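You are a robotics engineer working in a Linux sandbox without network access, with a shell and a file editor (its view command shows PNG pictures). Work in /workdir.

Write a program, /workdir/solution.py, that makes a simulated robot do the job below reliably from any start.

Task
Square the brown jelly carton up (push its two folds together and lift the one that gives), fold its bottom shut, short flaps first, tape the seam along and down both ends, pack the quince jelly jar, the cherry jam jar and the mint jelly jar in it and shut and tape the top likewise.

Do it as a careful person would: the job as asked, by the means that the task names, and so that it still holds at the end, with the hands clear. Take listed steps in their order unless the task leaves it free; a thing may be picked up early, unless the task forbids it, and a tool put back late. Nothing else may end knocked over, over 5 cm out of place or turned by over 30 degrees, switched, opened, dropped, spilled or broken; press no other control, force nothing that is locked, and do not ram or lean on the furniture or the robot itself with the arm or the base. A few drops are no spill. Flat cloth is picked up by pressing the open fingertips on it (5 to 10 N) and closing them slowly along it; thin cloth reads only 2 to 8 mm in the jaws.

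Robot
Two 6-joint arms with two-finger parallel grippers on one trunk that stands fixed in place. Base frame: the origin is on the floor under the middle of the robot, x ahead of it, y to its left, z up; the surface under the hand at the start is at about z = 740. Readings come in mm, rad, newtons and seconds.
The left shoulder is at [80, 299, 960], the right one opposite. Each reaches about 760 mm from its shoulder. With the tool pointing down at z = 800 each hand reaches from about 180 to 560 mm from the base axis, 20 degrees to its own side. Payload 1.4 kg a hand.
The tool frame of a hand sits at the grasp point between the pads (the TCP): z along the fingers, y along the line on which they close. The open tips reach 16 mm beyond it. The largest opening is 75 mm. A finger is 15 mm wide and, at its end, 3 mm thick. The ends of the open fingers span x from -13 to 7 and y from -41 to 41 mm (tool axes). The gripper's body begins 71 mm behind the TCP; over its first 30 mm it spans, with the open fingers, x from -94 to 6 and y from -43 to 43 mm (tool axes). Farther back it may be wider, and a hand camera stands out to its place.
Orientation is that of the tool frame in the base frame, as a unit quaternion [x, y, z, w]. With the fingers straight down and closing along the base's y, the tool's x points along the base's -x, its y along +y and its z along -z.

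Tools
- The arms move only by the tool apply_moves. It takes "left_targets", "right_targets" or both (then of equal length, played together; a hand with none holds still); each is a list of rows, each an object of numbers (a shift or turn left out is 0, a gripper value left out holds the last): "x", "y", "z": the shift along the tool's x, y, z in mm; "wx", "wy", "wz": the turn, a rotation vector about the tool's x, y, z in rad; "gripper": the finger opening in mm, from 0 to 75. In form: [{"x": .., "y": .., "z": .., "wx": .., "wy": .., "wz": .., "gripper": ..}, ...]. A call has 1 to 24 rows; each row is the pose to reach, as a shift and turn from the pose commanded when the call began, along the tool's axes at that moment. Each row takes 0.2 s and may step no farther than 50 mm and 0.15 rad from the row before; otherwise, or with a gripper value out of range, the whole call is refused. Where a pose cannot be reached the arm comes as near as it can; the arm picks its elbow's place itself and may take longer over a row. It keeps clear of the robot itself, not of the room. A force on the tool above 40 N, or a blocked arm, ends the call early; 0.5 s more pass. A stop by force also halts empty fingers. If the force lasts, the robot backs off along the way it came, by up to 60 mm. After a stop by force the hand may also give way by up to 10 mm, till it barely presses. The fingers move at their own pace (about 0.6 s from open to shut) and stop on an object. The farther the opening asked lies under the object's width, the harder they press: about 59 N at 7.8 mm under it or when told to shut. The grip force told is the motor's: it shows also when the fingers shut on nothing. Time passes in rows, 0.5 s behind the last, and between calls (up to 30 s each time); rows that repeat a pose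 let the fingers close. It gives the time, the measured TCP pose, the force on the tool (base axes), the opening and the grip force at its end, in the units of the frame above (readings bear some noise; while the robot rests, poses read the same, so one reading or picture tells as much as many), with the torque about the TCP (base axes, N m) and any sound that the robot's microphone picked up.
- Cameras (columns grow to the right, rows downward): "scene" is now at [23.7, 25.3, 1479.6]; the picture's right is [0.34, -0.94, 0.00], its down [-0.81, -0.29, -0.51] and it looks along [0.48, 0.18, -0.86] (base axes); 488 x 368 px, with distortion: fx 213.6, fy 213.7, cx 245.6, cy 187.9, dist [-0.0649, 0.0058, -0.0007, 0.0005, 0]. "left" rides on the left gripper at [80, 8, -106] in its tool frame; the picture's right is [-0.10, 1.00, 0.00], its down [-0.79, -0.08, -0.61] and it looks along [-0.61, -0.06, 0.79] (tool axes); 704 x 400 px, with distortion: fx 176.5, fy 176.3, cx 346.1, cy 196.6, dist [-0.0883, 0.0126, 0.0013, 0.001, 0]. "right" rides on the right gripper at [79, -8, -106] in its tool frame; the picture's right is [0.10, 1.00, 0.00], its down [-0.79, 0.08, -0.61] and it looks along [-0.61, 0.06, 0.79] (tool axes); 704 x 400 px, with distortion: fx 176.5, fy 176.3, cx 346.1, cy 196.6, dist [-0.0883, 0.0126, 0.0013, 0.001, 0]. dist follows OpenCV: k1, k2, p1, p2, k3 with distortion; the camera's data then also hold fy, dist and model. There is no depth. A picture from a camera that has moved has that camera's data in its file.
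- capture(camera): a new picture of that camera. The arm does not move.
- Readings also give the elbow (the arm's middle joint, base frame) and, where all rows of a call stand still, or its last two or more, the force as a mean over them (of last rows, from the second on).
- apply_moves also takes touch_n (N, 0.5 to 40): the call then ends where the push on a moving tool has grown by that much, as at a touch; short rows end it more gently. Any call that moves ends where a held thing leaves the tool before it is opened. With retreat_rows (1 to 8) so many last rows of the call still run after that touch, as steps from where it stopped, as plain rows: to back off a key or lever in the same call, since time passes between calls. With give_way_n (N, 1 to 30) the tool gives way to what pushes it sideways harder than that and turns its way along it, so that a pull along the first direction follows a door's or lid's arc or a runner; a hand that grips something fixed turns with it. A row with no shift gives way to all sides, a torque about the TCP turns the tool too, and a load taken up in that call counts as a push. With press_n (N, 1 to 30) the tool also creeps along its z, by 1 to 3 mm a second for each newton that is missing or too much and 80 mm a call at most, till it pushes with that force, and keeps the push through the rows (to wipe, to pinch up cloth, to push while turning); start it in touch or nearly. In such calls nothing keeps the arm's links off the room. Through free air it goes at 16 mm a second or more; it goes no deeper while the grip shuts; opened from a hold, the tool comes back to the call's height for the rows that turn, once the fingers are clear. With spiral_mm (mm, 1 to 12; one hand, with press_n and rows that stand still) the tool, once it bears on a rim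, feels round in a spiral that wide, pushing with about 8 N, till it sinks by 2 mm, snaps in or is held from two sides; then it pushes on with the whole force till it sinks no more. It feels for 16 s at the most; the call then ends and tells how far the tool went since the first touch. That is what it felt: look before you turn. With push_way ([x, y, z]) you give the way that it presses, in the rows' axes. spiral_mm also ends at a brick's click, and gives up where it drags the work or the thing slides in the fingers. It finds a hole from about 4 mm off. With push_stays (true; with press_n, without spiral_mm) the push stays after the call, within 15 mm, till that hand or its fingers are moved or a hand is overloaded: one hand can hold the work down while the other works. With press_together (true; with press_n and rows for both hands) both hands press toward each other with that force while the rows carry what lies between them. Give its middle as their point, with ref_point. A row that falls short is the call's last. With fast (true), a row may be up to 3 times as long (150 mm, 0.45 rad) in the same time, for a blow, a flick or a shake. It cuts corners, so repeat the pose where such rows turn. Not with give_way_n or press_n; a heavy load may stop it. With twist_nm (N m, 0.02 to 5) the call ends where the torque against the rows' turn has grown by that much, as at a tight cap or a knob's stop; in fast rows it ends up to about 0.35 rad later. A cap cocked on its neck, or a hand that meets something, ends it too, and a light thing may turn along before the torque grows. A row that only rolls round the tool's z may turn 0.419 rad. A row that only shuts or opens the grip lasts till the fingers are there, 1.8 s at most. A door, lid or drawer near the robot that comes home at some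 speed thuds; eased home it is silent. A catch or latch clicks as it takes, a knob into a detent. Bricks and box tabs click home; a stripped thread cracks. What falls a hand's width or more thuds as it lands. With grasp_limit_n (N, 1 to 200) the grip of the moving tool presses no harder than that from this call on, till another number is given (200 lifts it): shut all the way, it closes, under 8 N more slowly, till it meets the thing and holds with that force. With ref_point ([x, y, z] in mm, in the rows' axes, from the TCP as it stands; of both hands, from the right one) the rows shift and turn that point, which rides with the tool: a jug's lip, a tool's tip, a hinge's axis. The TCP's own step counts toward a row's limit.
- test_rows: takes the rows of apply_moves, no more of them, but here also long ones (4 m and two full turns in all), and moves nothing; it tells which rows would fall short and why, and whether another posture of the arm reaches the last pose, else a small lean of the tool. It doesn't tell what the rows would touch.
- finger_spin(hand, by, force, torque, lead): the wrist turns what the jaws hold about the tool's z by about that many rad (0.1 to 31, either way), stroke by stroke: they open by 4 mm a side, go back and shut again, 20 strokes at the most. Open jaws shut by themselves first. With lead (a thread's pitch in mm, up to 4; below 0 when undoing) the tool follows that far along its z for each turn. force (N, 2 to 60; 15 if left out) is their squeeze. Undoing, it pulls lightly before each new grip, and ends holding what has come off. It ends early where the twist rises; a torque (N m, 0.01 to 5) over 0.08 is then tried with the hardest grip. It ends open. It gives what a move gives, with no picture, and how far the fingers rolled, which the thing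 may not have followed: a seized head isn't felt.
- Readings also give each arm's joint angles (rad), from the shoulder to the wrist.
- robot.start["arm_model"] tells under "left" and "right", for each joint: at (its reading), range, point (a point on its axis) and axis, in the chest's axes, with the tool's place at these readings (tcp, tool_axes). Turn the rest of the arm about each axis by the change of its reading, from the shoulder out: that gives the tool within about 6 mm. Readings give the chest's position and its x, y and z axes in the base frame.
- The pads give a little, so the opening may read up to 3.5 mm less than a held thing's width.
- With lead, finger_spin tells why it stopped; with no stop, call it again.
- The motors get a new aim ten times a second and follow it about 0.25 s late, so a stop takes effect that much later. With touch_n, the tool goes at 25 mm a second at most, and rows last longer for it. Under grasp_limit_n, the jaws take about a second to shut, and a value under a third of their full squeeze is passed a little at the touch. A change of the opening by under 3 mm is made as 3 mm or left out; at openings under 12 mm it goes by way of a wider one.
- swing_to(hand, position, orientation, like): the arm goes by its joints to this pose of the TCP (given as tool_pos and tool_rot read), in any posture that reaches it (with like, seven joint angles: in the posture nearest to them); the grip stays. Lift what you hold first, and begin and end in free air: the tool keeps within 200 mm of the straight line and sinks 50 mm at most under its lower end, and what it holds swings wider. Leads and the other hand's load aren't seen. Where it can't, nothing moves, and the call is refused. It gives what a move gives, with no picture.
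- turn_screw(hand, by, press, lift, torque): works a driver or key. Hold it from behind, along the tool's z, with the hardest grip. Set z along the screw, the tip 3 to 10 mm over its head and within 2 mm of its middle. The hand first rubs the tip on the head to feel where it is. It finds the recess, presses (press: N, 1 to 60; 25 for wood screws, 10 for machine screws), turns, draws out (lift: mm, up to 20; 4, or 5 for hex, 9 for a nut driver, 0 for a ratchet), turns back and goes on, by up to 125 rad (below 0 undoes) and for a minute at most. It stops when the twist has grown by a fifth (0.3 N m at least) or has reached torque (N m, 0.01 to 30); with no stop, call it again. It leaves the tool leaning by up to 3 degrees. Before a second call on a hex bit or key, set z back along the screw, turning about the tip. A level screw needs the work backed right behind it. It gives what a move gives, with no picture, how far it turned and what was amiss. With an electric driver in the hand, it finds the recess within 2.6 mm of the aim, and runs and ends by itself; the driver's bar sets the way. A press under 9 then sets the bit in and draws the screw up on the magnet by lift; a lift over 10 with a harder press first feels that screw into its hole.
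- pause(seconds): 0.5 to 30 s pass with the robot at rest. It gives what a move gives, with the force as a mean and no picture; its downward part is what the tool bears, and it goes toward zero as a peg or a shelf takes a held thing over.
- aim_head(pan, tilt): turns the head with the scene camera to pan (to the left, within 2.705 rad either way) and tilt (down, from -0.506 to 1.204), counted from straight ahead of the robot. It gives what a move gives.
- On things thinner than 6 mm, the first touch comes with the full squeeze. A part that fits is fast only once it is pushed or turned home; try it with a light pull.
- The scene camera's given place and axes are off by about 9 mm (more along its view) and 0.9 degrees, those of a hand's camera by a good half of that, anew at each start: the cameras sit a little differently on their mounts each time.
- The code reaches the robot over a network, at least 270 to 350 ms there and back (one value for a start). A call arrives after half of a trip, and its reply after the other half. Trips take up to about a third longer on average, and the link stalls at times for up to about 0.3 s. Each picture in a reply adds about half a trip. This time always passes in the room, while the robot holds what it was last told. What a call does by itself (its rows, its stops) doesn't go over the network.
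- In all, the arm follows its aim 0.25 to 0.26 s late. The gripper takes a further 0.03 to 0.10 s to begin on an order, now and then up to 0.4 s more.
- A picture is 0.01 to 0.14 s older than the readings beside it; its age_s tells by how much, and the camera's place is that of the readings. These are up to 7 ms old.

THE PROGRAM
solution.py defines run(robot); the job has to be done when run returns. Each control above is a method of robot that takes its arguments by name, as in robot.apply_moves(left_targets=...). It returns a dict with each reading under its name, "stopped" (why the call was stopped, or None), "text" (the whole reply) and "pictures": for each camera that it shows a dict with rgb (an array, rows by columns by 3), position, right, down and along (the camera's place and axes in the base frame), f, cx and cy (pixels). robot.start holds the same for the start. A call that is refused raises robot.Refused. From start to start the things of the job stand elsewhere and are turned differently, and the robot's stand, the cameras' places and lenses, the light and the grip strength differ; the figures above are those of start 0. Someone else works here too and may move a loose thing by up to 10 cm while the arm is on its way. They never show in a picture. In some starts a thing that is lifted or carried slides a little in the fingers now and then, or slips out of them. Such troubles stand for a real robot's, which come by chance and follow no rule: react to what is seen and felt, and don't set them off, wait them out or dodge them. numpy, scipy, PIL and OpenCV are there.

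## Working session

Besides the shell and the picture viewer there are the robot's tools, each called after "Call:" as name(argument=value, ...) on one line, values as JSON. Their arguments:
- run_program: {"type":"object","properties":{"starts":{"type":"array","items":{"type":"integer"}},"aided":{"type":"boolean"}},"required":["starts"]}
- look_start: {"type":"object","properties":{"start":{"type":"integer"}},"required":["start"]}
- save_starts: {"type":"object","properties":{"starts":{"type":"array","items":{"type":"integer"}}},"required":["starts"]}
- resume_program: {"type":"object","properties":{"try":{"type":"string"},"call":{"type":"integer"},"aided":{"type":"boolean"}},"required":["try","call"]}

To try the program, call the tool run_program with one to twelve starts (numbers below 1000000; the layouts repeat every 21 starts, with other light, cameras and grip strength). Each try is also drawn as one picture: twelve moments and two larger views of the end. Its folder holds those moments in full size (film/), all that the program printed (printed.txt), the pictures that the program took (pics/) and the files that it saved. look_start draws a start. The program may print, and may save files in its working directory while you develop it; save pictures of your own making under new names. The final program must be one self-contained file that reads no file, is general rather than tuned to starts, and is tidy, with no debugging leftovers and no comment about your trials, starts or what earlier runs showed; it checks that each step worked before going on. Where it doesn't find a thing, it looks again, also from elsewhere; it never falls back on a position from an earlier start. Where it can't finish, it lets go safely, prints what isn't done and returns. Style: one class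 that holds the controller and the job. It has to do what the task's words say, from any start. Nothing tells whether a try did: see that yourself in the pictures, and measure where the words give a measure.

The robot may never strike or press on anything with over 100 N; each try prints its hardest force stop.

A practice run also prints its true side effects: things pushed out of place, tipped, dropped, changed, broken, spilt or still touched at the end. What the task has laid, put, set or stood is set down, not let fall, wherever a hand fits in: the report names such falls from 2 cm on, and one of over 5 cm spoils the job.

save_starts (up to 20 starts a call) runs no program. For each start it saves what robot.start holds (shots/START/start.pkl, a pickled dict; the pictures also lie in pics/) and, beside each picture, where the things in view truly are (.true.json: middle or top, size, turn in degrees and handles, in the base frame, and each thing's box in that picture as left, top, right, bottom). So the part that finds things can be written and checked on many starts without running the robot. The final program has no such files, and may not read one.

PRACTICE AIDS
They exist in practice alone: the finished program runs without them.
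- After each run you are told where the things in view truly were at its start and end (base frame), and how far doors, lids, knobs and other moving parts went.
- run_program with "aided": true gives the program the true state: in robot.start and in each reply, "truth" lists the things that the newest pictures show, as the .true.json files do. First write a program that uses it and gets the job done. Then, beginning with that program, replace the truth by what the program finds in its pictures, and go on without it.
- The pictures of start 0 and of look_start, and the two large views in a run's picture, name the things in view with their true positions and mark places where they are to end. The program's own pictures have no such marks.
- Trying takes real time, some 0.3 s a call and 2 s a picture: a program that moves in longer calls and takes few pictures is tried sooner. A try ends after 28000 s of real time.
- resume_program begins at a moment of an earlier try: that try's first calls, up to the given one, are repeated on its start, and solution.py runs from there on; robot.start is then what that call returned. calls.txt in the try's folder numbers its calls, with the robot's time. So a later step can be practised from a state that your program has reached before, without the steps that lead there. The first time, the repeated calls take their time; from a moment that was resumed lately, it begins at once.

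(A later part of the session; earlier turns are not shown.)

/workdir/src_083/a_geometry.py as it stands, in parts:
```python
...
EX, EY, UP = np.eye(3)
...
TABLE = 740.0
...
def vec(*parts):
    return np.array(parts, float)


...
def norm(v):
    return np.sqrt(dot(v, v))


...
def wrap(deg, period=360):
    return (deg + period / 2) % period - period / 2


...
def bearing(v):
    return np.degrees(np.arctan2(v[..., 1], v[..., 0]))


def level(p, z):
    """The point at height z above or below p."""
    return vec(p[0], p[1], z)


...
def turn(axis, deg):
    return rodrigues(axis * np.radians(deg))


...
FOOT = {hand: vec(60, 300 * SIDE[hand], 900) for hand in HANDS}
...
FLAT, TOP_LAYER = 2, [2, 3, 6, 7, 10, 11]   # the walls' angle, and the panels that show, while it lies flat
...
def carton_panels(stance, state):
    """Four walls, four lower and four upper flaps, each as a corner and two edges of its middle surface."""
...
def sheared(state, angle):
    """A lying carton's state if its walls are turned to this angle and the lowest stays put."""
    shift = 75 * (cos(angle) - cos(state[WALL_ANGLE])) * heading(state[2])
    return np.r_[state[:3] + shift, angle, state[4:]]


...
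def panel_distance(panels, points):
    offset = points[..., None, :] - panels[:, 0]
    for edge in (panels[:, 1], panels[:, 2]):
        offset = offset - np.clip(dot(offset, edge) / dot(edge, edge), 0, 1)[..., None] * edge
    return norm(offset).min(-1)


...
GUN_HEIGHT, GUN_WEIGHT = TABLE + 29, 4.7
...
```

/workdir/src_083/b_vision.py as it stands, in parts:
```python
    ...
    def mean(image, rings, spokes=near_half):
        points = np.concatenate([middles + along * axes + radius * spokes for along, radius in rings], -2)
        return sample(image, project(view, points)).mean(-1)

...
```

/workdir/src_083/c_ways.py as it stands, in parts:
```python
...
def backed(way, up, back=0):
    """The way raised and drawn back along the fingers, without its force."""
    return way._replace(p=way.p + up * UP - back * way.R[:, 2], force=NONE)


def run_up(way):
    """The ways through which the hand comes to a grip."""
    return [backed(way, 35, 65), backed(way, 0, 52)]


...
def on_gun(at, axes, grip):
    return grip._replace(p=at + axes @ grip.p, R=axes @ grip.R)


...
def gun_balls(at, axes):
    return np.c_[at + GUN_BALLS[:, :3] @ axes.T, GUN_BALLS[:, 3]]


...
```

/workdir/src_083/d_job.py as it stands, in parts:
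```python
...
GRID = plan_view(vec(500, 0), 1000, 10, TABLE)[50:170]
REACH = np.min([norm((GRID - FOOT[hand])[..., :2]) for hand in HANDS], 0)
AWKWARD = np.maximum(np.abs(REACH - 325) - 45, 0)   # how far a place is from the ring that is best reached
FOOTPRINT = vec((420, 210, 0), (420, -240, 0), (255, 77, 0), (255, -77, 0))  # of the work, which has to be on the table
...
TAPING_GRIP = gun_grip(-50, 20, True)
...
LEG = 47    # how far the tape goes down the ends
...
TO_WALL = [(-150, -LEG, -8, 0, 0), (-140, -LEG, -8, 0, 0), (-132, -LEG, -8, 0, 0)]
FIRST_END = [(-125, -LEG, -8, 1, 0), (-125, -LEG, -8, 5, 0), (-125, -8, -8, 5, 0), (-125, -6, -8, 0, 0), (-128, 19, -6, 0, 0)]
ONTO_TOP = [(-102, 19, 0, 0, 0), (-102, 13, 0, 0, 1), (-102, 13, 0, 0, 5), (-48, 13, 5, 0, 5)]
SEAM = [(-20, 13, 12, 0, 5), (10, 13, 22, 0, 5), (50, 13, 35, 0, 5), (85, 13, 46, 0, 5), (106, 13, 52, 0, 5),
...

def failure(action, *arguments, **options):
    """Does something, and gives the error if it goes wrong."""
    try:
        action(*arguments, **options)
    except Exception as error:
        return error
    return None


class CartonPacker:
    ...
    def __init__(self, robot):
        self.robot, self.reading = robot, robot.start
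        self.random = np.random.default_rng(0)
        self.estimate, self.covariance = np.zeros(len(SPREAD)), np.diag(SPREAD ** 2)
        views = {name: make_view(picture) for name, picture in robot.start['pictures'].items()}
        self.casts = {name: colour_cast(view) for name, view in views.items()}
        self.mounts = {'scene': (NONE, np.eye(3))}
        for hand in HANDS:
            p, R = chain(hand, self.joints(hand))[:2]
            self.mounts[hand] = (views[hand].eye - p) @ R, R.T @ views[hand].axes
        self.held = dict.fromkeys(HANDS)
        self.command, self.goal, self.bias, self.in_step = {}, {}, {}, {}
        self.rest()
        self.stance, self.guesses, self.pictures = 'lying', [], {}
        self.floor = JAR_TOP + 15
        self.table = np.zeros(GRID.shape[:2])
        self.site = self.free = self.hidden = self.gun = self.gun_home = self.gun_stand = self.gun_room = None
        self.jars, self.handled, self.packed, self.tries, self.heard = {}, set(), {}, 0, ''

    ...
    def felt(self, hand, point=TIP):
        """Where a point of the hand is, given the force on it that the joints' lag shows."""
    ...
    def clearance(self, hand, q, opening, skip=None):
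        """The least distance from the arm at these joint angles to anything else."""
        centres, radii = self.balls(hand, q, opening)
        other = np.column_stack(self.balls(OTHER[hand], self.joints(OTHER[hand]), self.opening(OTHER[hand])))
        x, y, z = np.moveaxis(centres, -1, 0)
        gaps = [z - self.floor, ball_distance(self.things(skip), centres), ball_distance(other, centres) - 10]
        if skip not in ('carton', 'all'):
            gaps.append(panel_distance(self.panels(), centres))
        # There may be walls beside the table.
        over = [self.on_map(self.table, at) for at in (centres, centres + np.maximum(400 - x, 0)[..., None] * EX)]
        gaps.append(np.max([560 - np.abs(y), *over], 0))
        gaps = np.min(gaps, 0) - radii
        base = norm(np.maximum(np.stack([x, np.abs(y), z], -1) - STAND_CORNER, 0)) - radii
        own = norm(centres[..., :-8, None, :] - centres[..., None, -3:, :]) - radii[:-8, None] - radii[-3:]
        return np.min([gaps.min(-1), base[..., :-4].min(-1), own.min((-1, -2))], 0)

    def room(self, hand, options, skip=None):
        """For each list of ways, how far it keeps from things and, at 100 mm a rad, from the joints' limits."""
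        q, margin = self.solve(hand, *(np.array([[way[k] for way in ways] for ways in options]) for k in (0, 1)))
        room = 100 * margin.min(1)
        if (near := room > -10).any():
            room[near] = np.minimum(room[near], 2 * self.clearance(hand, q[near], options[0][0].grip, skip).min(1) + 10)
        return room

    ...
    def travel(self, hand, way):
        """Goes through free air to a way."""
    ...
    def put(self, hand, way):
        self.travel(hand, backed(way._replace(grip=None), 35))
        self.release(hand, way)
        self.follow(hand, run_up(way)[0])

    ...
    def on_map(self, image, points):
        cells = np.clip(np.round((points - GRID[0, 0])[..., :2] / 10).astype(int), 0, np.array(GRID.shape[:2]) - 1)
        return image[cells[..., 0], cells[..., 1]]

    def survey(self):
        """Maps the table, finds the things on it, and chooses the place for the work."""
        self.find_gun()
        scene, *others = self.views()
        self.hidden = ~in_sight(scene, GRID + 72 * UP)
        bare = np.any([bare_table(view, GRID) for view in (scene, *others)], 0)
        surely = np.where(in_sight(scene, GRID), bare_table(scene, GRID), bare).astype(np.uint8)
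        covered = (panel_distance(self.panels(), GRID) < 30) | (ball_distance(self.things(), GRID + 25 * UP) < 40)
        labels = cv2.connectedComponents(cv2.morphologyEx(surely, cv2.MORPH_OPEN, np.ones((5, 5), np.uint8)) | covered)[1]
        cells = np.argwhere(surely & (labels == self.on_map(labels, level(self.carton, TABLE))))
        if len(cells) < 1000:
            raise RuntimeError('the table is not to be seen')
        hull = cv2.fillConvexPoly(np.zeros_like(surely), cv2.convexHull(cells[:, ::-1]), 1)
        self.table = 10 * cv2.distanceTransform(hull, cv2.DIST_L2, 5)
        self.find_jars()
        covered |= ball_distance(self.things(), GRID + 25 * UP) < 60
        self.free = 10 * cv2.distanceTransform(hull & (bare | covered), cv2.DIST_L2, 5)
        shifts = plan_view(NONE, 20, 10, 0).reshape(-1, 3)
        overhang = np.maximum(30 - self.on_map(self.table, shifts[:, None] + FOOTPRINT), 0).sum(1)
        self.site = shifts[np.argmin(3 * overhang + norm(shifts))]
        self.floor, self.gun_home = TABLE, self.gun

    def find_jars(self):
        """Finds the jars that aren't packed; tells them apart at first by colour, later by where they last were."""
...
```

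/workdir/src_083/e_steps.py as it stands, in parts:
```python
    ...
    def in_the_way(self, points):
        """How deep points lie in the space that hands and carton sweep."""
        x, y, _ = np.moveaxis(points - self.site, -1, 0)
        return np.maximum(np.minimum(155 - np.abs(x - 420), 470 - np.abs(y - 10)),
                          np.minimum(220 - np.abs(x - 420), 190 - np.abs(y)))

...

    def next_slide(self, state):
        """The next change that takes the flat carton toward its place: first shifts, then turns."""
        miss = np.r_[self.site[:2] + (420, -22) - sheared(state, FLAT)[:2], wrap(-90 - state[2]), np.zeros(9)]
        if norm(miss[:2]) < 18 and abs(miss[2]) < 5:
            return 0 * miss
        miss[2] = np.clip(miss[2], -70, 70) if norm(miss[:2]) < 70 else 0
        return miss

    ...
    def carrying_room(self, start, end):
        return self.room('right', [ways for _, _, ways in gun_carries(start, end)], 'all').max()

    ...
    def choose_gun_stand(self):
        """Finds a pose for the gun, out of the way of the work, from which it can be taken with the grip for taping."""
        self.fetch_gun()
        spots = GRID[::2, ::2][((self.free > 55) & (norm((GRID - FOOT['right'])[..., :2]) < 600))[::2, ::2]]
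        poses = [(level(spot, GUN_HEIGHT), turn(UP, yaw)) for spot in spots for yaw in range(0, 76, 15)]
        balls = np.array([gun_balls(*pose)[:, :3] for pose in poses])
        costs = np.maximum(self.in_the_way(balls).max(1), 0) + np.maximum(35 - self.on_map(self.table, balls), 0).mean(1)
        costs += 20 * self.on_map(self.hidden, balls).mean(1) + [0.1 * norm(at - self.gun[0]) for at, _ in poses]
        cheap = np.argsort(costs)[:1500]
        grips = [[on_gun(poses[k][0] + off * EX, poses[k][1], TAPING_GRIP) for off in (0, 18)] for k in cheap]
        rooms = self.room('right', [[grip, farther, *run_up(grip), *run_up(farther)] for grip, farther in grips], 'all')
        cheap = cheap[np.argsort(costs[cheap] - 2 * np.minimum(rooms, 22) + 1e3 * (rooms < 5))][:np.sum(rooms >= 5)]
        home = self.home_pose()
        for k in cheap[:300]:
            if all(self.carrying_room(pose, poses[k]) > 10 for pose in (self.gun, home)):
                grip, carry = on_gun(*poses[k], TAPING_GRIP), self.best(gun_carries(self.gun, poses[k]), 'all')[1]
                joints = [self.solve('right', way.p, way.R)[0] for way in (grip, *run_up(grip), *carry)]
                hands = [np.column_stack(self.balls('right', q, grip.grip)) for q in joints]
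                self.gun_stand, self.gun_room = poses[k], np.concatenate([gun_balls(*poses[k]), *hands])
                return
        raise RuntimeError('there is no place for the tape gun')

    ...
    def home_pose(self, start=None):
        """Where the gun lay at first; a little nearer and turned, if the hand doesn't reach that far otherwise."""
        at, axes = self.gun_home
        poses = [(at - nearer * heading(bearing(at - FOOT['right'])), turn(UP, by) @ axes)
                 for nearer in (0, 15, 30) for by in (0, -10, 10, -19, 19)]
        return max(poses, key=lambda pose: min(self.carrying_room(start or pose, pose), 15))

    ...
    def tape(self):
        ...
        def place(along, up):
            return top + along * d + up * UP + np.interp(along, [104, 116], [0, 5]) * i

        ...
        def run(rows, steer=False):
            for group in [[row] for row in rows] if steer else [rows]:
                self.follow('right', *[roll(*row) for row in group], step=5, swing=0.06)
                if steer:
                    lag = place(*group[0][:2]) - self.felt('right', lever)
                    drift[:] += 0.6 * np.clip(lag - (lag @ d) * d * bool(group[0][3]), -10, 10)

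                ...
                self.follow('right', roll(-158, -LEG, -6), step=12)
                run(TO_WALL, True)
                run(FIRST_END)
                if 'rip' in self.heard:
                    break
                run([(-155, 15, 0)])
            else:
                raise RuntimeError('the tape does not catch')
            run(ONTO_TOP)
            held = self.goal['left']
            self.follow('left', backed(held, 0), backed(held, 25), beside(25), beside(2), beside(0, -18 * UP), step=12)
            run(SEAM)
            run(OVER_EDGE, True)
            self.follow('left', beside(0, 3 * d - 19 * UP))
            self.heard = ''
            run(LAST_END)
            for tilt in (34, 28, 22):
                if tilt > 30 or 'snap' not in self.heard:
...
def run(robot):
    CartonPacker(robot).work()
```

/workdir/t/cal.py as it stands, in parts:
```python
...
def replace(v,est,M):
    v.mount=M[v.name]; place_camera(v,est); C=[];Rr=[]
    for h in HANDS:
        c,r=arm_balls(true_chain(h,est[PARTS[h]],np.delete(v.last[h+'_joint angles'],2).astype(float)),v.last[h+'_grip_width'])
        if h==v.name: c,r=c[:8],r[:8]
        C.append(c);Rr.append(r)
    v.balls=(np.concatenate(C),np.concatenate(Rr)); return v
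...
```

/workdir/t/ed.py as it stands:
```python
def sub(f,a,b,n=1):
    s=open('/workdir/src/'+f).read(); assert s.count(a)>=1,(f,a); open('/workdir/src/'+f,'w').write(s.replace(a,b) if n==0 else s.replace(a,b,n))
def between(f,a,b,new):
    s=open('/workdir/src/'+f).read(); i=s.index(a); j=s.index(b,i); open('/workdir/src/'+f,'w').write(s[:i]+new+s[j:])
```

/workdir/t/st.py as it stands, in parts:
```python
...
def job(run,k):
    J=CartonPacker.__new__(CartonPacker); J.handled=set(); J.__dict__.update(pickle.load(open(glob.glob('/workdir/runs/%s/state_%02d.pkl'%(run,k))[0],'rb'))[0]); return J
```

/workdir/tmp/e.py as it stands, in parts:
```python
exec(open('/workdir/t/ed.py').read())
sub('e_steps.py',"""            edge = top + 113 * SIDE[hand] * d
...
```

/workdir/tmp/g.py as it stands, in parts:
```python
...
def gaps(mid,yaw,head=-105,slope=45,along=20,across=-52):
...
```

View /workdir/tmp/m.png

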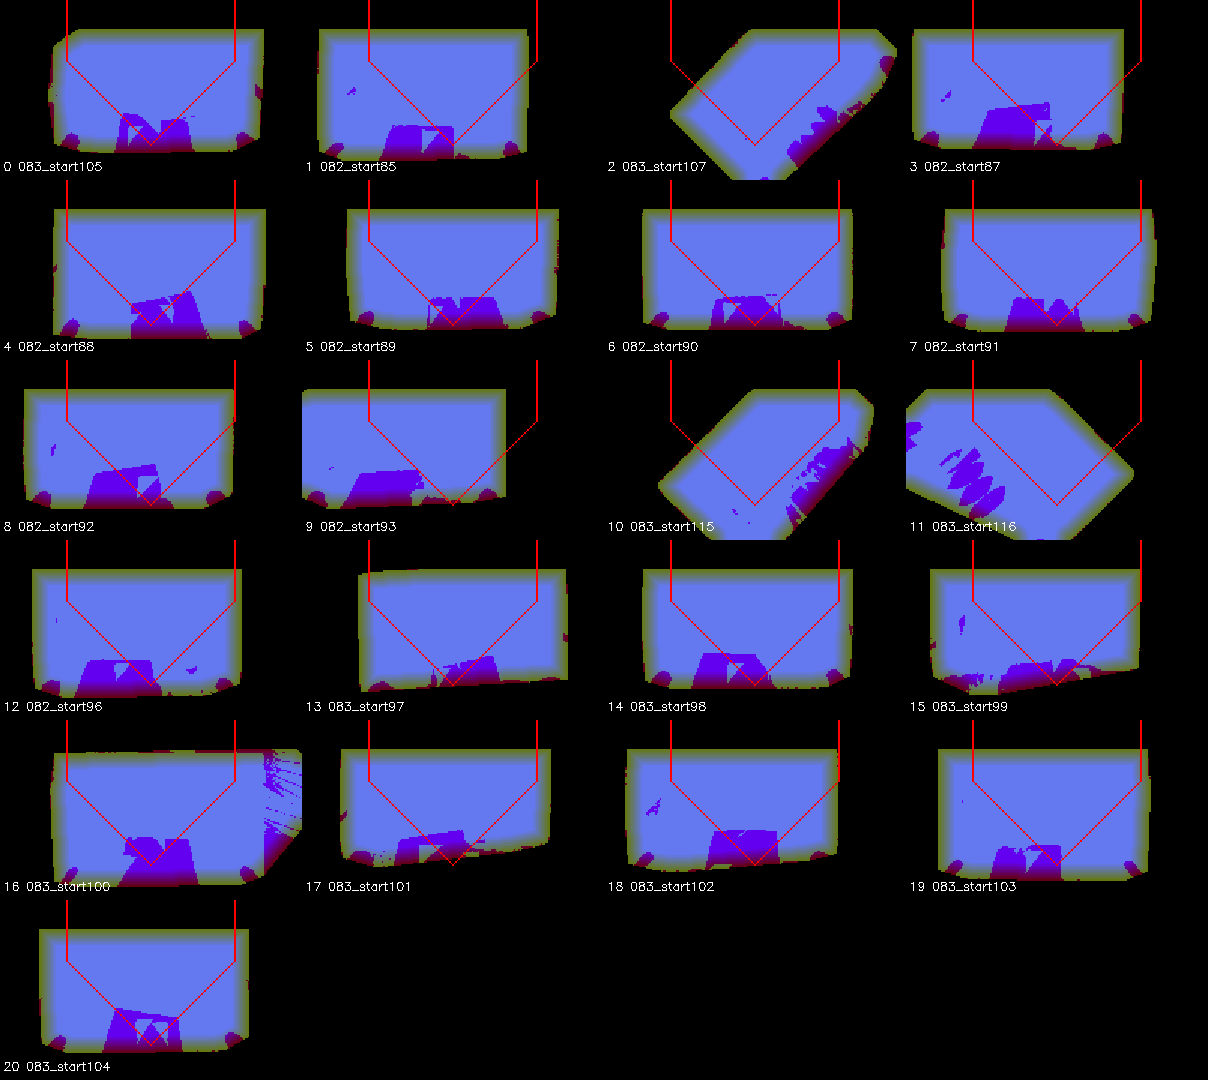

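```bash
cd /workdir; cat t/ed.py; cat > tmp/e1.py <<'E'
exec(open('/workdir/t/ed.py').read())
sub('d_job',"""        # There may be walls beside the table.
""","""        # There may be walls anywhere beyond the table, except close round the robot.
""")
sub('d_job',"gaps.append(np.max([560 - np.abs(y), *over], 0))","gaps.append(np.max([np.minimum(560 - np.abs(y), 0.7 * (1000 - x - np.abs(y))), *over], 0))")
sub('d_job',"FIRST_END = [(-125, -LEG, -8, 1, 0), (-125, -LEG, -8, 5, 0), (-125, -8, -8, 5, 0), (-125, -6, -8, 0, 0), (-128, 19, -6, 0, 0)]",
 "FIRST_END = [(-125, -LEG, -8, 1, 0), (-125, -LEG, -8, 5, 0), (-125, -8, -3, 5, 0), (-125, -6, -3, 0, 0), (-128, 19, 0, 0, 0)]")
sub('d_job',"ONTO_TOP = [(-102, 19, 0, 0, 0), (-102, 13, 0, 0, 1), (-102, 13, 0, 0, 5), (-48, 13, 5, 0, 5)]",
 "ONTO_TOP = [(-102, 13, 2, 0, 1), (-102, 13, 2, 0, 5), (-48, 13, 5, 0, 5)]")
sub('e_steps',"""            run(ONTO_TOP)
""","""            for up in (19, 27, 35):
                run([(-128, up, 0), (-102, up, 2)])
                if (place(-102, up) - self.felt('right', lever)) @ d < 12:
                    break
            else:
                raise RuntimeError('the roller does not get over the edge')
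            run(ONTO_TOP)
""")
E
python3 tmp/e1.py; cat t/tr3.py; grep -n "def carton_panels" -A32 src/a_geometry.py; grep -n "GUN_BALLS" -B1 -A3 src/a_geometry.py | head -20
```

```text
def sub(f,a,b,n=1):
    s=open('/workdir/src/'+f).read(); assert s.count(a)>=1,(f,a); open('/workdir/src/'+f,'w').write(s.replace(a,b) if n==0 else s.replace(a,b,n))
def between(f,a,b,new):
    s=open('/workdir/src/'+f).read(); i=s.index(a); j=s.index(b,i); open('/workdir/src/'+f,'w').write(s[:i]+new+s[j:])
# tr.py RUN.. : the roller's true place across the seam along each taping
exec(open('/workdir/t/lib.py').read())
import re
ALL={'stilted':[],'upright':[]}
for run in sys.argv[1:]:
  for d in sorted(glob.glob('/workdir/runs/%s*'%run)):
    D=load(d.split('/')[-1]); log=open(d+'/log.txt').read()
    hubs=re.findall(r'hub_shift \[(.*)\]',log)
    caps=[m for m,(n,k,r) in enumerate(D) if n=='capture' and k['camera']=='right' and D[m-1][0]=='pause' and D[m-1][2]['right_finger_force']>40 and D[m-1][2]['right_tool_pos'][2]>950]
    for h,c in zip(hubs,caps):
        if norm(np.array(h.split(),float))>9: continue
        out=[]; pts=[]; stance='?'
        for m in range(c+3,min(c+22,len(D))):
            n,k,r=D[m]
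            if n!='apply_moves' or 'right_targets' not in k: continue
            g=[t for t in r['truth'] if 'gun' in t['name']]; st=truth_state(r,150)
            if not g or st[1] is None or 'tilt' not in g[0]: continue
            g=g[0]; p,R=reading(r,'right'); A=R@frame(lean(EX,20),-EY).T
            dd=heading(st[1][2]); ii=heading(st[1][2]+90)
            th=np.degrees(np.arctan2(-A[:,0]@dd,-A[2,0]))
            # lean of the gun's plane: from the tilt of its z, and, when it leans far, from its yaw
            a=g['tilt']-90; xi=-sin(a)*cos(th); zd=0
            if th>25:
                xi=np.tan(np.radians(wrap(g['yaw']-st[1][2]+180)))*-sin(th)
                zd=(xi+sin(a)*cos(th))/sin(th)
            z=unit(ii+zd*dd-sin(a)*UP); x=unit(lean(-dd,th)+xi*ii); y=np.cross(z,x)
            rol=np.array(g['centre'])+ROLLER[0]*x+ROLLER[1]*y
            rel=(rol-np.r_[st[1][:2],(866+52 if st[0]=='stilted' else 792+52)])@turn(UP,st[1][2])
            if rel[0]>160: break
            out.append('%d^%d'%(rel[0],round(rel[2]))+('(c%.0f,%.0f t%.0f)'%(*((np.array(g['centre'])-np.r_[st[1][:2],(866+52 if st[0]=='stilted' else 792+52)])@turn(UP,st[1][2]))[[0,2]],th) if len(out) in (3,4) else '')); pts.append(rel)
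            stance=st[0]
        print(d.split('/')[-1][4:],stance[:4],' '.join(out[:7]))
224:def carton_panels(stance, state):
225-    """Four walls, four lower and four upper flaps, each as a corner and two edges of its middle surface."""
226-    slant = vec(cos(state[WALL_ANGLE]), 0, sin(state[WALL_ANGLE]))
227-    edges = np.array([220 * EX, 150 * slant, -220 * EX, -150 * slant])
228-    corners = np.cumsum(edges, 0) - edges - 110 * EX - 75 * slant
229-    run, hinge = unit(edges), np.tile([LONG_HINGE, SHORT_HINGE], 2)[:, None] * EY
230-    inward = cross(run, EY)
231-    panels = [np.stack([corners - 1.5 * inward - hinge, edges, 2 * hinge], 1)]
232-    for s, angle in ((-1, state[LOWER_FLAPS, None]), (1, state[UPPER_FLAPS, None])):
233-        way, outer = s * EY * cos(angle) + inward * sin(angle), s * EY * sin(angle) - inward * cos(angle)
234-        root = corners + s * hinge + 3 * run + 1.5 * (outer - s * EY * sin(angle))
235-        panels.append(np.stack([root, edges - 6 * run, FLAP * way], 1))
236-    panels = np.concatenate(panels) @ (turn(UP, state[2]) @ STANCES[stance][0]).T
237-    panels[:, 0] += carton_middle(stance, state)
238-    return panels
239-
240-
241-def sheared(state, angle):
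242-    """A lying carton's state if its walls are turned to this angle and the lowest stays put."""
243-    shift = 75 * (cos(angle) - cos(state[WALL_ANGLE])) * heading(state[2])
244-    return np.r_[state[:3] + shift, angle, state[4:]]
245-
246-
247-def panel_corners(panels):
248-    return panels[:, None, 0] + vec([0, 0], [1, 0], [1, 1], [0, 1]) @ panels[:, 1:]
249-
250-
251-def hits(panels, eye, rays):
252-    """How far along each ray, in its own lengths, each panel lies."""
253-    corner, a, b = panels.transpose(1, 0, 2)
254-    normal = cross(a, b)
255-    with np.errstate(all='ignore'):
256-        t = dot(corner - eye, normal) / (rays @ normal.T)
279-HANDLE, HUB, ROLLER, GUN_BALANCE = vec(-90, -17.5, 0), vec(35, 9, 24), vec(141.5, -50.5, 0), vec(14, 3, 0)
280:GUN_BALLS = vec(*[(35 + 26 * cos(a), 9 + 26 * sin(a), 0, 30) for a in range(0, 360, 60)], (100, -25, 0, 30),
281-                (135, -45, 0, 28), (-25, 8, 0, 28), *[(x, -17.5, 0, 20) for x in (-50, -80, -110, -138)])Traceback (most recent call last):
  File "/workdir/tmp/e1.py", line 2, in <module>
    sub('d_job',"""        # There may be walls beside the table.
    ~~~^^^^^^^^^^^^^^^^^^^^^^^^^^^^^^^^^^^^^^^^^^^^^^^^^^^^^^^^^^
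    ""","""        # There may be walls anywhere beyond the table, except close round the robot.
    ^^^^^^^^^^^^^^^^^^^^^^^^^^^^^^^^^^^^^^^^^^^^^^^^^^^^^^^^^^^^^^^^^^^^^^^^^^^^^^^^^^^^^^^^^^^^
    """)
    ^^^^
  File "<string>", line 3, in sub
FileNotFoundError: [Errno 2] No such file or directory: '/workdir/src/d_job'
```

```bash
cd /workdir; for r in 082_start83 082_start85 082_start87 082_start88 082_start92 083_start97 083_start104 083_start98 083_start99; do echo $r; awk '/^== 10/,/^== 11/' runs/$r/log.txt | awk '/hub_shift/{f=1} f' | grep '^    #' | sed -n 4,8p | cut -c1-110; done
```

```text
082_start83
    #335 r [ 613.  -83. 1057.] lag [ 1. -0. -0.] true [433.8   0.3 866.3] 149.4 open 87 tilt 0 fb=90 rb=92 bb=
    #337 r [ 604.  -77. 1125.] lag [-3. -1.  9.] true [433.8   0.3 866.3] 149.4 open 87 tilt 0 fb=90 rb=92 bb=
    #339 r [ 503.  -18. 1125.] lag [ 5. -3. -5.] true [433.8   0.3 866.3] 149.4 open 87 tilt 0 fb=90 rb=92 bb=
    #341 l [457.  77. 932.] lag [-3.  1.  1.] true [433.8  -0.  866.3] 149.3 open 87 tilt 0 fb=90 rb=92 bb=90 
    #345 r [ 235.  136. 1075.] lag [ 0. -2.  3.] true [433.8   0.1 866.3] 149.3 open 87 tilt 0 fb=90 rb=92 bb=
082_start85
    #337 r [ 614.  -80. 1057.] lag [-0.  0. -2.] true [431.9   6.5 866.3] 149.6 open 87 tilt 0 fb=90 rb=95 bb=
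    #339 r [ 605.  -75. 1126.] lag [-2.  1.  6.] true [431.9   6.5 866.3] 149.6 open 87 tilt 0 fb=90 rb=95 bb=
    #341 r [ 505.  -15. 1126.] lag [ 5. -2. -1.] true [431.9   6.5 866.3] 149.6 open 87 tilt 0 fb=90 rb=95 bb=
    #343 l [460.  80. 932.] lag [0. 0. 4.] true [431.9   6.5 866.3] 149.6 open 87 tilt 0 fb=90 rb=95 bb=90 lb=
    #347 r [ 238.  143. 1076.] lag [ 1. -3.  5.] true [432.    6.5 866.3] 149.6 open 87 tilt 0 fb=90 rb=95 bb=
082_start87
    #371 r [ 607.  -83. 1059.] lag [ 1. -0. -2.] true [437.5  19.4 866.2] 150.5 open 87 tilt 0 fb=90 rb=93 bb=
    #373 r [ 598.  -77. 1127.] lag [-0. -2.  3.] true [437.2  19.4 866.2] 150.6 open 87 tilt 0 fb=90 rb=93 bb=
    #375 r [ 499.  -17. 1127.] lag [ 6. -3.  2.] true [437.2  19.4 866.2] 150.6 open 87 tilt 0 fb=90 rb=93 bb=
    #377 l [457.  77. 932.] lag [-1.  1.  5.] true [437.2  19.3 866.2] 150.5 open 87 tilt 0 fb=90 rb=93 bb=90 
    #381 r [ 233.  142. 1077.] lag [-1. -1.  2.] true [437.5  19.4 866.2] 150.5 open 87 tilt 0 fb=90 rb=93 bb=
082_start88
    #305 r [ 598.  -92. 1058.] lag [ 2. -0. -1.] true [439.3   5.7 866.3] 150.7 open 87 tilt 0 fb=90 rb=93 bb=
    #307 r [ 588.  -86. 1126.] lag [-1. -1.  6.] true [439.3   5.7 866.3] 150.7 open 87 tilt 0 fb=90 rb=93 bb=
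    #309 r [ 488.  -26. 1126.] lag [ 6. -1.  1.] true [439.3   5.7 866.3] 150.7 open 87 tilt 0 fb=90 rb=93 bb=
    #311 l [448.  67. 932.] lag [-1. -1.  5.] true [439.3   5.6 866.3] 150.6 open 87 tilt 0 fb=90 rb=93 bb=90 
    #315 r [ 222.  132. 1076.] lag [-1. -1.  4.] true [439.3   5.7 866.3] 150.7 open 87 tilt 0 fb=90 rb=93 bb=
082_start92
    #312 r [ 607.  -86. 1057.] lag [ 1. -0. -1.] true [443.8   9.2 866.3] 150.2 open 87 tilt 0 fb=90 rb=91 bb=
    #314 r [ 598.  -80. 1125.] lag [-1. -1.  7.] true [443.8   9.2 866.3] 150.2 open 87 tilt 0 fb=90 rb=91 bb=
    #316 r [ 498.  -20. 1126.] lag [ 6. -3. -3.] true [443.8   9.2 866.3] 150.2 open 87 tilt 0 fb=90 rb=91 bb=
    #318 l [454.  74. 932.] lag [ 0. -1.  4.] true [443.8   9.2 866.3] 150.2 open 87 tilt 0 fb=90 rb=91 bb=90 
    #322 r [ 231.  136. 1075.] lag [ 1. -0.  2.] true [443.8   9.3 866.3] 150.3 open 87 tilt 0 fb=90 rb=91 bb=
083_start97
    #324 r [ 606.  -79. 1057.] lag [-0.  0. -1.] true [422.6  -4.  866.3] 151.6 open 87 tilt 0 fb=90 rb=92 bb=
    #326 r [ 596.  -74. 1125.] lag [-1. -2.  3.] true [422.5  -3.8 866.3] 151.5 open 87 tilt 0 fb=90 rb=92 bb=
    #328 r [ 493.  -20. 1126.] lag [ 33. -26. -10.] true [422.3  -3.8 866.3] 151.5 open 87 tilt 0 fb=90 rb=92 
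    #330 l [443.  72. 932.] lag [-1.  1.  3.] true [373.9  27.5 866.3] 151.0 open 87 tilt 0 fb=90 rb=92 bb=90 
    #334 r [ 218.  122. 1076.] lag [-0. -3.  4.] true [374.3  28.5 866.3] 150.8 open 87 tilt 0 fb=90 rb=92 bb=
083_start104
    #309 r [ 608.  -74. 1055.] lag [-1.  0.  1.] true [422.8   0.1 866.3] 152.0 open 87 tilt 0 fb=90 rb=93 bb=
    #311 r [ 599.  -70. 1123.] lag [-2. -0.  0.] true [422.8   0.2 866.3] 152.0 open 87 tilt 0 fb=90 rb=93 bb=
    #313 r [ 496.  -15. 1124.] lag [ 36. -29. -20.] true [422.8   0.2 866.3] 152.0 open 87 tilt 0 fb=90 rb=93 
    #315 l [445.  77. 932.] lag [-1.  0.  2.] true [372.   29.  866.3] 148.9 open 87 tilt 0 fb=90 rb=93 bb=90 
    #319 r [ 221.  128. 1073.] lag [-0. -1.  4.] true [372.3  30.  866.3] 148.8 open 87 tilt 0 fb=90 rb=93 bb=
083_start98
    #313 r [ 598.  -78. 1054.] lag [ 2. -0.  0.] true [433.4   4.9 866.3] 153.3 open 87 tilt 0 fb=90 rb=91 bb=
    #315 r [ 589.  -73. 1124.] lag [-1.  0.  8.] true [433.4   4.9 866.3] 153.3 open 87 tilt 0 fb=90 rb=91 bb=
    #317 r [ 485.  -20. 1125.] lag [ 6. -2.  7.] true [433.4   4.9 866.3] 153.3 open 87 tilt 0 fb=90 rb=91 bb=
    #319 l [440.  71. 932.] lag [-0.  0.  3.] true [433.4   4.9 866.3] 153.3 open 87 tilt 0 fb=90 rb=91 bb=90 
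    #323 r [ 209.  120. 1074.] lag [-1. -1.  6.] true [433.4   4.9 866.3] 153.3 open 87 tilt 0 fb=90 rb=91 bb=
083_start99
    #310 r [ 605.  -77. 1056.] lag [ 1.  0. -0.] true [434.4   6.6 866.3] 152.3 open 87 tilt 0 fb=90 rb=92 bb=
    #312 r [ 596.  -72. 1125.] lag [-0. -1.  7.] true [434.4   6.6 866.3] 152.3 open 87 tilt 0 fb=90 rb=92 bb=
    #314 r [ 493.  -17. 1125.] lag [ 5. -2. -1.] true [434.4   6.6 866.3] 152.3 open 87 tilt 0 fb=90 rb=92 bb=
    #316 l [446.  75. 932.] lag [0. 1. 3.] true [434.4   6.6 866.3] 152.3 open 87 tilt 0 fb=90 rb=92 bb=90 lb=
    #320 r [ 218.  125. 1075.] lag [-0.  0.  6.] true [434.4   6.6 866.3] 152.3 open 87 tilt 0 fb=90 rb=92 bb=
```

```bash
cd /workdir; sed -i "s/sub('d_job',/sub('d_job.py',/; s/sub('e_steps',/sub('e_steps.py',/" tmp/e1.py; python3 tmp/e1.py; cat > tmp/k.py <<'E'
exec(open('/workdir/t/st.py').read())
import os
for run in sys.argv[1:]:
    J=job(run,3); J.tries=0
    self=J
    spots = GRID[::2, ::2][((self.free > 55) & (norm((GRID - FOOT['right'])[..., :2]) < 600))[::2, ::2]]
    poses = [(level(spot, GUN_HEIGHT), turn(UP, yaw)) for spot in spots for yaw in range(0, 76, 15)]
    B = np.array([gun_balls(*pose) for pose in poses]); balls=B[...,:3]
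    w=np.maximum(self.in_the_way(balls).max(1), 0)
    flat=carton_panels('lying',np.r_[self.site[:2]+(420,-22),-90,FLAT,np.zeros(8)])
    gap=(panel_distance(flat,balls*vec(1,1,0)+TABLE*UP)-B[...,3]).min(1)
    costs = w + np.maximum(35 - self.on_map(self.table, balls), 0).mean(1)
    costs += 20 * self.on_map(self.hidden, balls).mean(1) + [0.1 * norm(at - self.gun[0]) for at, _ in poses]
    cheap = np.argsort(costs)[:1500]
    grips = [[on_gun(poses[k][0] + off * EX, poses[k][1], TAPING_GRIP) for off in (0, 18)] for k in cheap]
    rooms = self.room('right', [[grip, farther, *run_up(grip), *run_up(farther)] for grip, farther in grips], 'all')
    o=np.argsort(costs[cheap]+2*w[cheap] - 2 * np.minimum(rooms, 22) + 1e3 * (rooms < 2))
    home=self.home_pose()
    print(run,'site',self.site,'gun',self.gun[0],bearing(self.gun[1][:,0]),'home',home[0],bearing(home[1][:,0]), 'chosen',job(run,4).gun_stand[0],bearing(job(run,4).gun_stand[1][:,0]))
    g=job(run,4).gun
    for m in o[:int(os.environ.get('N',14))]:
        k=cheap[m]
        print(poses[k][0],'%3.0f'%bearing(poses[k][1][:,0]),'way %.0f gap %.0f cost %.0f room %.0f carry %.0f home %.0f'%(w[k],gap[k],costs[k],rooms[m],self.carrying_room(g,poses[k]),self.carrying_room(home,poses[k])))
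E
N=24 python3 tmp/k.py 083_start107 082_start86
```

```text
083_start107 site [10. 10.  0.] gun [800.6 -51.6 769. ] 57.0 home [786.3 -56.4 769. ] 38.0 chosen [ 580. -220.  769.] 75.0
[ 560. -200.  769.]  75 way 50 gap -24 cost 78 room 17 carry 7 home -11
[ 560. -180.  769.]  75 way 61 gap -25 cost 89 room 23 carry 31 home -11
[ 580. -180.  769.]  75 way 61 gap -24 cost 87 room 19 carry 11 home -11
[ 600. -180.  769.]  75 way 55 gap -8 cost 78 room 5 carry 7 home -11
[ 540. -180.  769.]  75 way 70 gap -25 cost 99 room 23 carry 32 home 2
[ 580. -240.  769.]  60 way 59 gap -13 cost 90 room 6 carry 22 home -3
[ 540. -200.  769.]  75 way 70 gap -25 cost 101 room 23 carry 31 home -11
[ 560. -260.  769.]  60 way 65 gap -18 cost 101 room 10 carry 22 home -5
[ 580. -160.  769.]  75 way 75 gap -24 cost 99 room 18 carry 31 home -11
[ 600. -140.  769.]  75 way 69 gap -8 cost 91 room 9 carry 31 home -11
[ 540. -220.  769.]  75 way 70 gap -24 cost 103 room 15 carry 7 home -11
[ 600. -160.  769.]  75 way 68 gap -8 cost 91 room 7 carry 11 home -11
[ 600. -120.  769.]  75 way 75 gap -8 cost 96 room 10 carry 32 home 16
[ 540. -280.  769.]  60 way 70 gap -0 cost 112 room 10 carry 22 home -11
[ 600. -100.  769.]  75 way 75 gap -8 cost 95 room 6 carry 32 home 16
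[ 560. -160.  769.]  75 way 81 gap -26 cost 108 room 18 carry 32 home 9
[ 540. -160.  769.]  75 way 81 gap -26 cost 109 room 18 carry 32 home 16
[ 560. -240.  769.]  60 way 79 gap -22 cost 113 room 7 carry 32 home 16
[ 520. -180.  769.]  75 way 90 gap -25 cost 122 room 23 carry 32 home 16
[ 520. -200.  769.]  75 way 90 gap -25 cost 123 room 23 carry 31 home -6
[ 580. -140.  769.]  75 way 88 gap -25 cost 112 room 14 carry 32 home 15
[ 520. -220.  769.]  75 way 90 gap -24 cost 126 room 22 carry 26 home -11
[ 520. -160.  769.]  75 way 90 gap -26 cost 120 room 18 carry 32 home 16
[ 560. -220.  769.]  60 way 79 gap -23 cost 110 room 2 carry 32 home 16
082_start86 site [0. 0. 0.] gun [798.6 -51.9 769. ] 56.25 home [784.4 -56.7 769. ] 37.25 chosen [ 620. -260.  769.] 59.99999999999999
[ 560. -200.  769.]  75 way 51 gap -25 cost 79 room 17 carry 9 home -11
[ 540. -200.  769.]  75 way 60 gap -25 cost 90 room 23 carry 32 home -9
[ 580. -240.  769.]  60 way 49 gap -10 cost 79 room 5 carry 25 home -3
[ 580. -180.  769.]  75 way 65 gap -16 cost 90 room 18 carry 11 home -11
[ 540. -220.  769.]  75 way 60 gap -24 cost 92 room 15 carry 9 home -11
[ 600. -160.  769.]  75 way 59 gap 1 cost 82 room 6 carry 11 home -11
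[ 560. -180.  769.]  75 way 71 gap -25 cost 98 room 22 carry 32 home -9
[ 540. -180.  769.]  75 way 71 gap -25 cost 100 room 22 carry 32 home 2
[ 600. -120.  769.]  75 way 65 gap 1 cost 86 room 8 carry 32 home 17
[ 600. -140.  769.]  75 way 65 gap 1 cost 86 room 7 carry 32 home -9
[ 600. -100.  769.]  75 way 65 gap 1 cost 85 room 5 carry 32 home 18
[ 560. -260.  769.]  60 way 69 gap -15 cost 105 room 10 carry 25 home -5
[ 580. -160.  769.]  75 way 78 gap -17 cost 102 room 18 carry 32 home -9
[ 520. -180.  769.]  75 way 80 gap -26 cost 111 room 22 carry 32 home 18
[ 560. -240.  769.]  60 way 69 gap -22 cost 102 room 6 carry 32 home 18
[ 520. -200.  769.]  75 way 80 gap -25 cost 113 room 23 carry 32 home -6
[ 520. -220.  769.]  75 way 80 gap -24 cost 116 room 23 carry 25 home -9
[ 580. -140.  769.]  75 way 79 gap -17 cost 103 room 13 carry 32 home 15
[ 540. -260.  769.]  60 way 75 gap -23 cost 114 room 12 carry 32 home 18
[ 560. -160.  769.]  75 way 85 gap -26 cost 111 room 18 carry 32 home 9
[ 540. -280.  769.]  60 way 75 gap -10 cost 116 room 10 carry 22 home -9
[ 520. -280.  769.]  60 way 80 gap -10 cost 124 room 17 carry 32 home -9
[ 520. -240.  769.]  75 way 80 gap -23 cost 118 room 12 carry 9 home -11
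[ 580. -120.  769.]  75 way 85 gap -17 cost 108 room 9 carry 32 home 18
```

```bash
cd /workdir; cat > tmp/e1.py <<'E'
exec(open('/workdir/t/ed.py').read())
between('d_job.py',"        # There may be walls anywhere","        gaps = np.min(gaps, 0) - radii","""        # There may be walls anywhere beyond the table.
        ahead = centres + np.maximum(400 - x, 0)[..., None] * EX
        gaps.append(np.maximum(self.on_map(self.air, centres), self.on_map(self.table, ahead)))
""")
sub('d_job.py',"AWKWARD = np.maximum","NEAR = np.abs(GRID[..., 1]) < np.minimum(565, 1000 - GRID[..., 0])     # the robot's own space, which is free of walls\nAWKWARD = np.maximum")
sub('d_job.py',"        self.table = np.zeros(GRID.shape[:2])\n","        self.table, self.air = np.zeros(NEAR.shape), depth_map(convex(NEAR))\n")
between('d_job.py',"        cells = np.argwhere(surely","        self.find_jars()\n        covered |=","""        table = (surely > 0) & (labels == self.on_map(labels, level(self.carton, TABLE)))
        if table.sum() < 1000:
            raise RuntimeError('the table is not to be seen')
        self.table, self.air = depth_map(convex(table)), depth_map(convex(table | NEAR))
""")
sub('d_job.py',"self.free = 10 * cv2.distanceTransform(hull & (bare | covered), cv2.DIST_L2, 5)","self.free = depth_map(convex(table) & (bare | covered))")
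sub('d_job.py',"def failure(",'''def convex(cells):
    return cv2.fillConvexPoly(np.zeros(cells.shape, np.uint8), cv2.convexHull(np.argwhere(cells)[:, ::-1]), 1)


def depth_map(cells):
    """How far each cell of the map lies inside those marked."""
    return 10 * cv2.distanceTransform(cells, cv2.DIST_L2, 5)


def failure(''')
s=open('/workdir/t/st.py').read()
s=s.replace("[0]); return J","[0])\n    if 'air' not in J.__dict__: J.air=depth_map(convex((J.table>0)|NEAR))\n    return J")
open('/workdir/t/st.py','w').write(s)
E
python3 tmp/e1.py; cat t/st.py; sed -i 's/J=job(run,3)/J=job(run,4)/' tmp/k.py; N=16 python3 tmp/k.py 083_start107 082_start86; cat t/dryall.py; grep -n "state_\|pickle" dev/hook.py
```

```text
import sys,types,pickle,glob
exec(''.join(open('/workdir/src/%s.py'%f).read() for f in 'a_geometry b_vision c_ways d_job e_steps'.split()))
sys.modules['waymod']=types.ModuleType('waymod'); sys.modules['waymod'].Way=Way
np.set_printoptions(precision=1,suppress=True,linewidth=190)
def job(run,k):
    J=CartonPacker.__new__(CartonPacker); J.handled=set(); J.__dict__.update(pickle.load(open(glob.glob('/workdir/runs/%s/state_%02d.pkl'%(run,k))[0],'rb'))[0])
    if 'air' not in J.__dict__: J.air=depth_map(convex((J.table>0)|NEAR))
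    return J
083_start107 site [10. 10.  0.] gun [ 750.9 -108.2  769. ] 28.874999999999996 home [786.3 -56.4 769. ] 38.0 chosen [ 580. -220.  769.] 75.0
[ 640. -240.  769.]  60 way 0 gap 39 cost 17 room 4 carry 32 home 16
[ 620. -380.  769.]  45 way 1 gap 120 cost 41 room 3 carry 2 home -11
[ 600. -340.  769.]  60 way 10 gap 68 cost 45 room 11 carry 2 home -11
[ 620. -280.  769.]  60 way 19 gap 38 cost 42 room 13 carry 32 home 2
[ 620. -260.  769.]  60 way 19 gap 28 cost 40 room 9 carry 32 home 16
[ 620. -240.  769.]  60 way 19 gap 20 cost 37 room 5 carry 32 home 16
[ 620. -300.  769.]  60 way 19 gap 48 cost 46 room 8 carry 31 home -11
[ 600. -300.  769.]  60 way 25 gap 34 cost 54 room 18 carry 31 home -11
[ 600. -320.  769.]  60 way 25 gap 50 cost 57 room 19 carry 7 home -11
[ 580. -220.  769.]  75 way 30 gap -22 cost 50 room 17 carry 31 home 16
[ 580. -320.  769.]  60 way 30 gap 42 cost 64 room 23 carry 7 home -11
[ 580. -340.  769.]  60 way 30 gap 62 cost 68 room 23 carry 2 home -11
[ 580. -240.  769.]  75 way 30 gap -18 cost 52 room 12 carry 28 home 11
[ 580. -260.  769.]  75 way 30 gap -14 cost 55 room 7 carry 19 home -11
[ 580. -200.  769.]  75 way 41 gap -23 cost 61 room 21 carry 32 home 16
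[ 600. -280.  769.]  60 way 39 gap 21 cost 65 room 14 carry 32 home 2
082_start86 site [0. 0. 0.] gun [ 748.4 -106.   769. ] 27.375000000000004 home [784.4 -56.7 769. ] 37.25 chosen [ 620. -260.  769.] 59.99999999999999
[ 620. -280.  769.]  60 way 9 gap 41 cost 32 room 12 carry 32 home 2
[ 620. -260.  769.]  60 way 9 gap 32 cost 29 room 8 carry 32 home 18
[ 620. -380.  769.]  45 way 0 gap 117 cost 39 room 2 carry 2 home -11
[ 620. -240.  769.]  60 way 9 gap 28 cost 27 room 4 carry 32 home 18
[ 620. -300.  769.]  60 way 9 gap 51 cost 35 room 6 carry 32 home -9
[ 600. -320.  769.]  60 way 15 gap 48 cost 47 room 17 carry 9 home -11
[ 580. -340.  769.]  60 way 20 gap 55 cost 57 room 23 carry 2 home -11
[ 580. -240.  769.]  75 way 20 gap -15 cost 42 room 11 carry 26 home 10
[ 600. -340.  769.]  60 way 15 gap 64 cost 50 room 9 carry 2 home -11
[ 580. -260.  769.]  75 way 20 gap -11 cost 44 room 4 carry 17 home -9
[ 600. -300.  769.]  60 way 29 gap 34 cost 58 room 17 carry 32 home -9
[ 580. -220.  769.]  75 way 31 gap -16 cost 52 room 15 carry 32 home 18
[ 600. -280.  769.]  60 way 29 gap 25 cost 55 room 13 carry 32 home 2
[ 600. -260.  769.]  60 way 29 gap 14 cost 52 room 9 carry 32 home 18
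[ 580. -320.  769.]  60 way 35 gap 37 cost 69 room 22 carry 9 home -11
[ 600. -240.  769.]  60 way 29 gap 9 cost 49 room 5 carry 32 home 18
import sys; ks=[int(a) for a in sys.argv[1:]]
__name__='x'; exec(open('/workdir/t/dry.py').read())
QUIET=True
import io
for k in ks:
    T={}
    for cam in ('scene','left','right'):
        for t in json.load(open('/workdir/shots/%d/pics/000_%s.true.json'%(k,cam)))['things']: T[t['name']]=t
    t=T['brown jelly carton inside']; flat=np.r_[(np.array(t['top'])+turn(UP,t['yaw'])@[75,44,0])[:2],t['yaw']]
    jars={n:[T[x]['centre'][:2] for x in T if x.startswith(n)] for n in SLOTS}
    g=T.get('blue tape gun') or dict(centre={1:(589,-556),3:(539,-606),9:(539,-706),8:(539,-506)}.get(k,(539,-306-100*(k%5))),yaw=10)
    if not g or not all(jars.values()): print(k,'missing',jars,g); continue
    jars={n:v[0] for n,v in jars.items()}
    print('#### %d'%k,flat,jars,g['centre'],g['yaw'])
    LOGF=io.StringIO()
    J=dry(k,flat,jars,(*g['centre'][:2],g['yaw']))
    open('/workdir/tmp/dry%d.txt'%k,'w').write(LOGF.getvalue())
    print('\n'.join(l[:200] for l in LOGF.getvalue().split('\n') if 'TROUBLE' in l or 'LIMIT' in l or 'release' in l and 'width 52' in l and float(l.split()[5].strip('[]'))<800) if 0 else '\n'.join(l[:200] for l in LOGF.getvalue().split('\n') if 'TROUBLE' in l or 'LIMIT' in l), 'time',round(J.reading['clock']),flush=True)
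3:import pickle, glob, os, traceback, time, json
15:        pickle.dump((name, kw, r), s._f); s._f.flush()
127:        pickle.dump(({k: v for k, v in self.__dict__.items() if k != 'robot'}, self.robot.n), open('state_%02d.pkl' % self.index, 'wb'))
146:        state, job.robot.n = pickle.load(open(glob.glob('/workdir/runs/%s*start%d/state_%02d.pkl' % (RESUME[0], START, RESUME[1]))[0], 'rb'))
159:    pickle.dump(({k: v for k, v in job.__dict__.items() if k != 'robot'}, job.robot.n), open('state_%02d.pkl' % job.index, 'wb'))
```

```bash
cd /workdir; cat > tmp/e1.py <<'E'
exec(open('/workdir/t/ed.py').read())
sub('e_steps.py',"""        costs = np.maximum(self.in_the_way(balls).max(1), 0) + np.maximum(35 - self.on_map(self.table, balls), 0).mean(1)
""","""        costs = 2 * np.maximum(self.in_the_way(balls).max(1), 0) + np.maximum(35 - self.on_map(self.table, balls), 0).mean(1)
        costs += 200 * (panel_distance(carton_panels('lying', self.flat_site()), balls - 25 * UP).min(1) < 40)
""")
sub('e_steps.py',"""    def next_slide(self, state):
""","""    def flat_site(self):
        return np.r_[self.site[:2] + (420, -22), -90, FLAT, np.zeros(8)]

    def next_slide(self, state):
""")
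sub('e_steps.py',"""        miss = np.r_[self.site[:2] + (420, -22) - sheared(state, FLAT)[:2], wrap(-90 - state[2]), np.zeros(9)]
""","""        miss = self.flat_site() - sheared(state, FLAT)
        miss[2], miss[3:] = wrap(miss[2]), 0
""")
sub('d_job.py',"""        self.travel(hand, backed(way._replace(grip=None), 35))
        self.release""","""        if norm(self.goal[hand].p - way.p) > 30:
            self.travel(hand, backed(way._replace(grip=None), 35))
        self.release""")
E
python3 tmp/e1.py; grep -n "def wrap" -A4 src/a_geometry.py; cat > tmp/k2.py <<'E'
exec(open('/workdir/t/st.py').read())
import time
R={1: '082_start85', 3: '082_start87', 4: '082_start88', 5: '082_start89', 9: '082_start93', 12: '082_start96', 13: '083_start97', 16: '083_start100', 0: '083_start105', 6: '082_start90', 7: '082_start91', 8: '082_start92', 14: '083_start98', 15: '083_start99', 17: '083_start101', 18: '083_start102', 19: '083_start103', 20: '083_start104', 11: '083_start116', 2: '083_start107', 23:'082_start86'}
for L in sorted(R):
    J=job(R[L],4); J.tries=0; old=J.gun_stand; J.fetch_gun=lambda:None
    t=time.time(); e=failure(J.choose_gun_stand)
    print(L,R[L],old[0],round(bearing(old[1][:,0])),'->',J.gun_stand[0],round(bearing(J.gun_stand[1][:,0])),e,'%.1fs'%(time.time()-t), 'way %.0f'%J.in_the_way(gun_balls(*J.gun_stand)[:,:3]).max())
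E
python3 tmp/k2.py
```

```text
55:def wrap(deg, period=360):
56-    return (deg + period / 2) % period - period / 2
57-
58-
59-def heading(deg):
0 083_start105 [ 580. -440.  769.] 45 -> [ 600. -420.  769.] 45 None 0.6s way -2
1 082_start85 [ 500. -520.  769.] 45 -> [ 500. -520.  769.] 45 None 0.5s way -4
2 083_start107 [ 580. -220.  769.] 75 -> [ 620. -260.  769.] 60 None 0.3s way 19
3 082_start87 [ 500. -600.  769.] 30 -> [ 500. -600.  769.] 30 None 0.6s way -89
4 082_start88 [ 600. -420.  769.] 45 -> [ 600. -420.  769.] 45 None 0.5s way -2
5 082_start89 [ 440. -520.  769.] 30 -> [ 440. -520.  769.] 30 None 0.6s way -9
6 082_start90 [ 500. -520.  769.] 45 -> [ 500. -520.  769.] 45 None 0.6s way -4
7 082_start91 [ 580. -440.  769.] 45 -> [ 500. -520.  769.] 45 None 0.6s way -4
8 082_start92 [ 500. -520.  769.] 45 -> [ 500. -520.  769.] 45 None 0.6s way -4
9 082_start93 [ 520. -580.  769.] 30 -> [ 520. -580.  769.] 30 None 0.5s way -69
11 083_start116 [ 320. -560.  769.] 45 -> [ 320. -560.  769.] 45 None 0.6s way -16
12 082_start96 [ 500. -520.  769.] 45 -> [ 500. -520.  769.] 45 None 0.6s way -4
13 083_start97 [ 580. -440.  769.] 45 -> [ 600. -420.  769.] 45 None 0.6s way -2
14 083_start98 [ 580. -440.  769.] 45 -> [ 500. -520.  769.] 30 None 0.6s way -9
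15 083_start99 [ 500. -520.  769.] 45 -> [ 500. -520.  769.] 45 None 0.6s way -4
16 083_start100 [ 580. -440.  769.] 45 -> [ 600. -420.  769.] 45 None 0.5s way -2
17 083_start101 [ 580. -440.  769.] 45 -> [ 440. -520.  769.] 30 None 0.6s way -9
18 083_start102 [ 500. -520.  769.] 45 -> [ 500. -520.  769.] 45 None 0.6s way -4
19 083_start103 [ 500. -520.  769.] 45 -> [ 500. -520.  769.] 45 None 0.6s way -4
20 083_start104 [ 440. -520.  769.] 30 -> [ 440. -520.  769.] 30 None 0.6s way -9
23 082_start86 [ 620. -260.  769.] 60 -> [ 620. -260.  769.] 60 None 0.4s way 9
```

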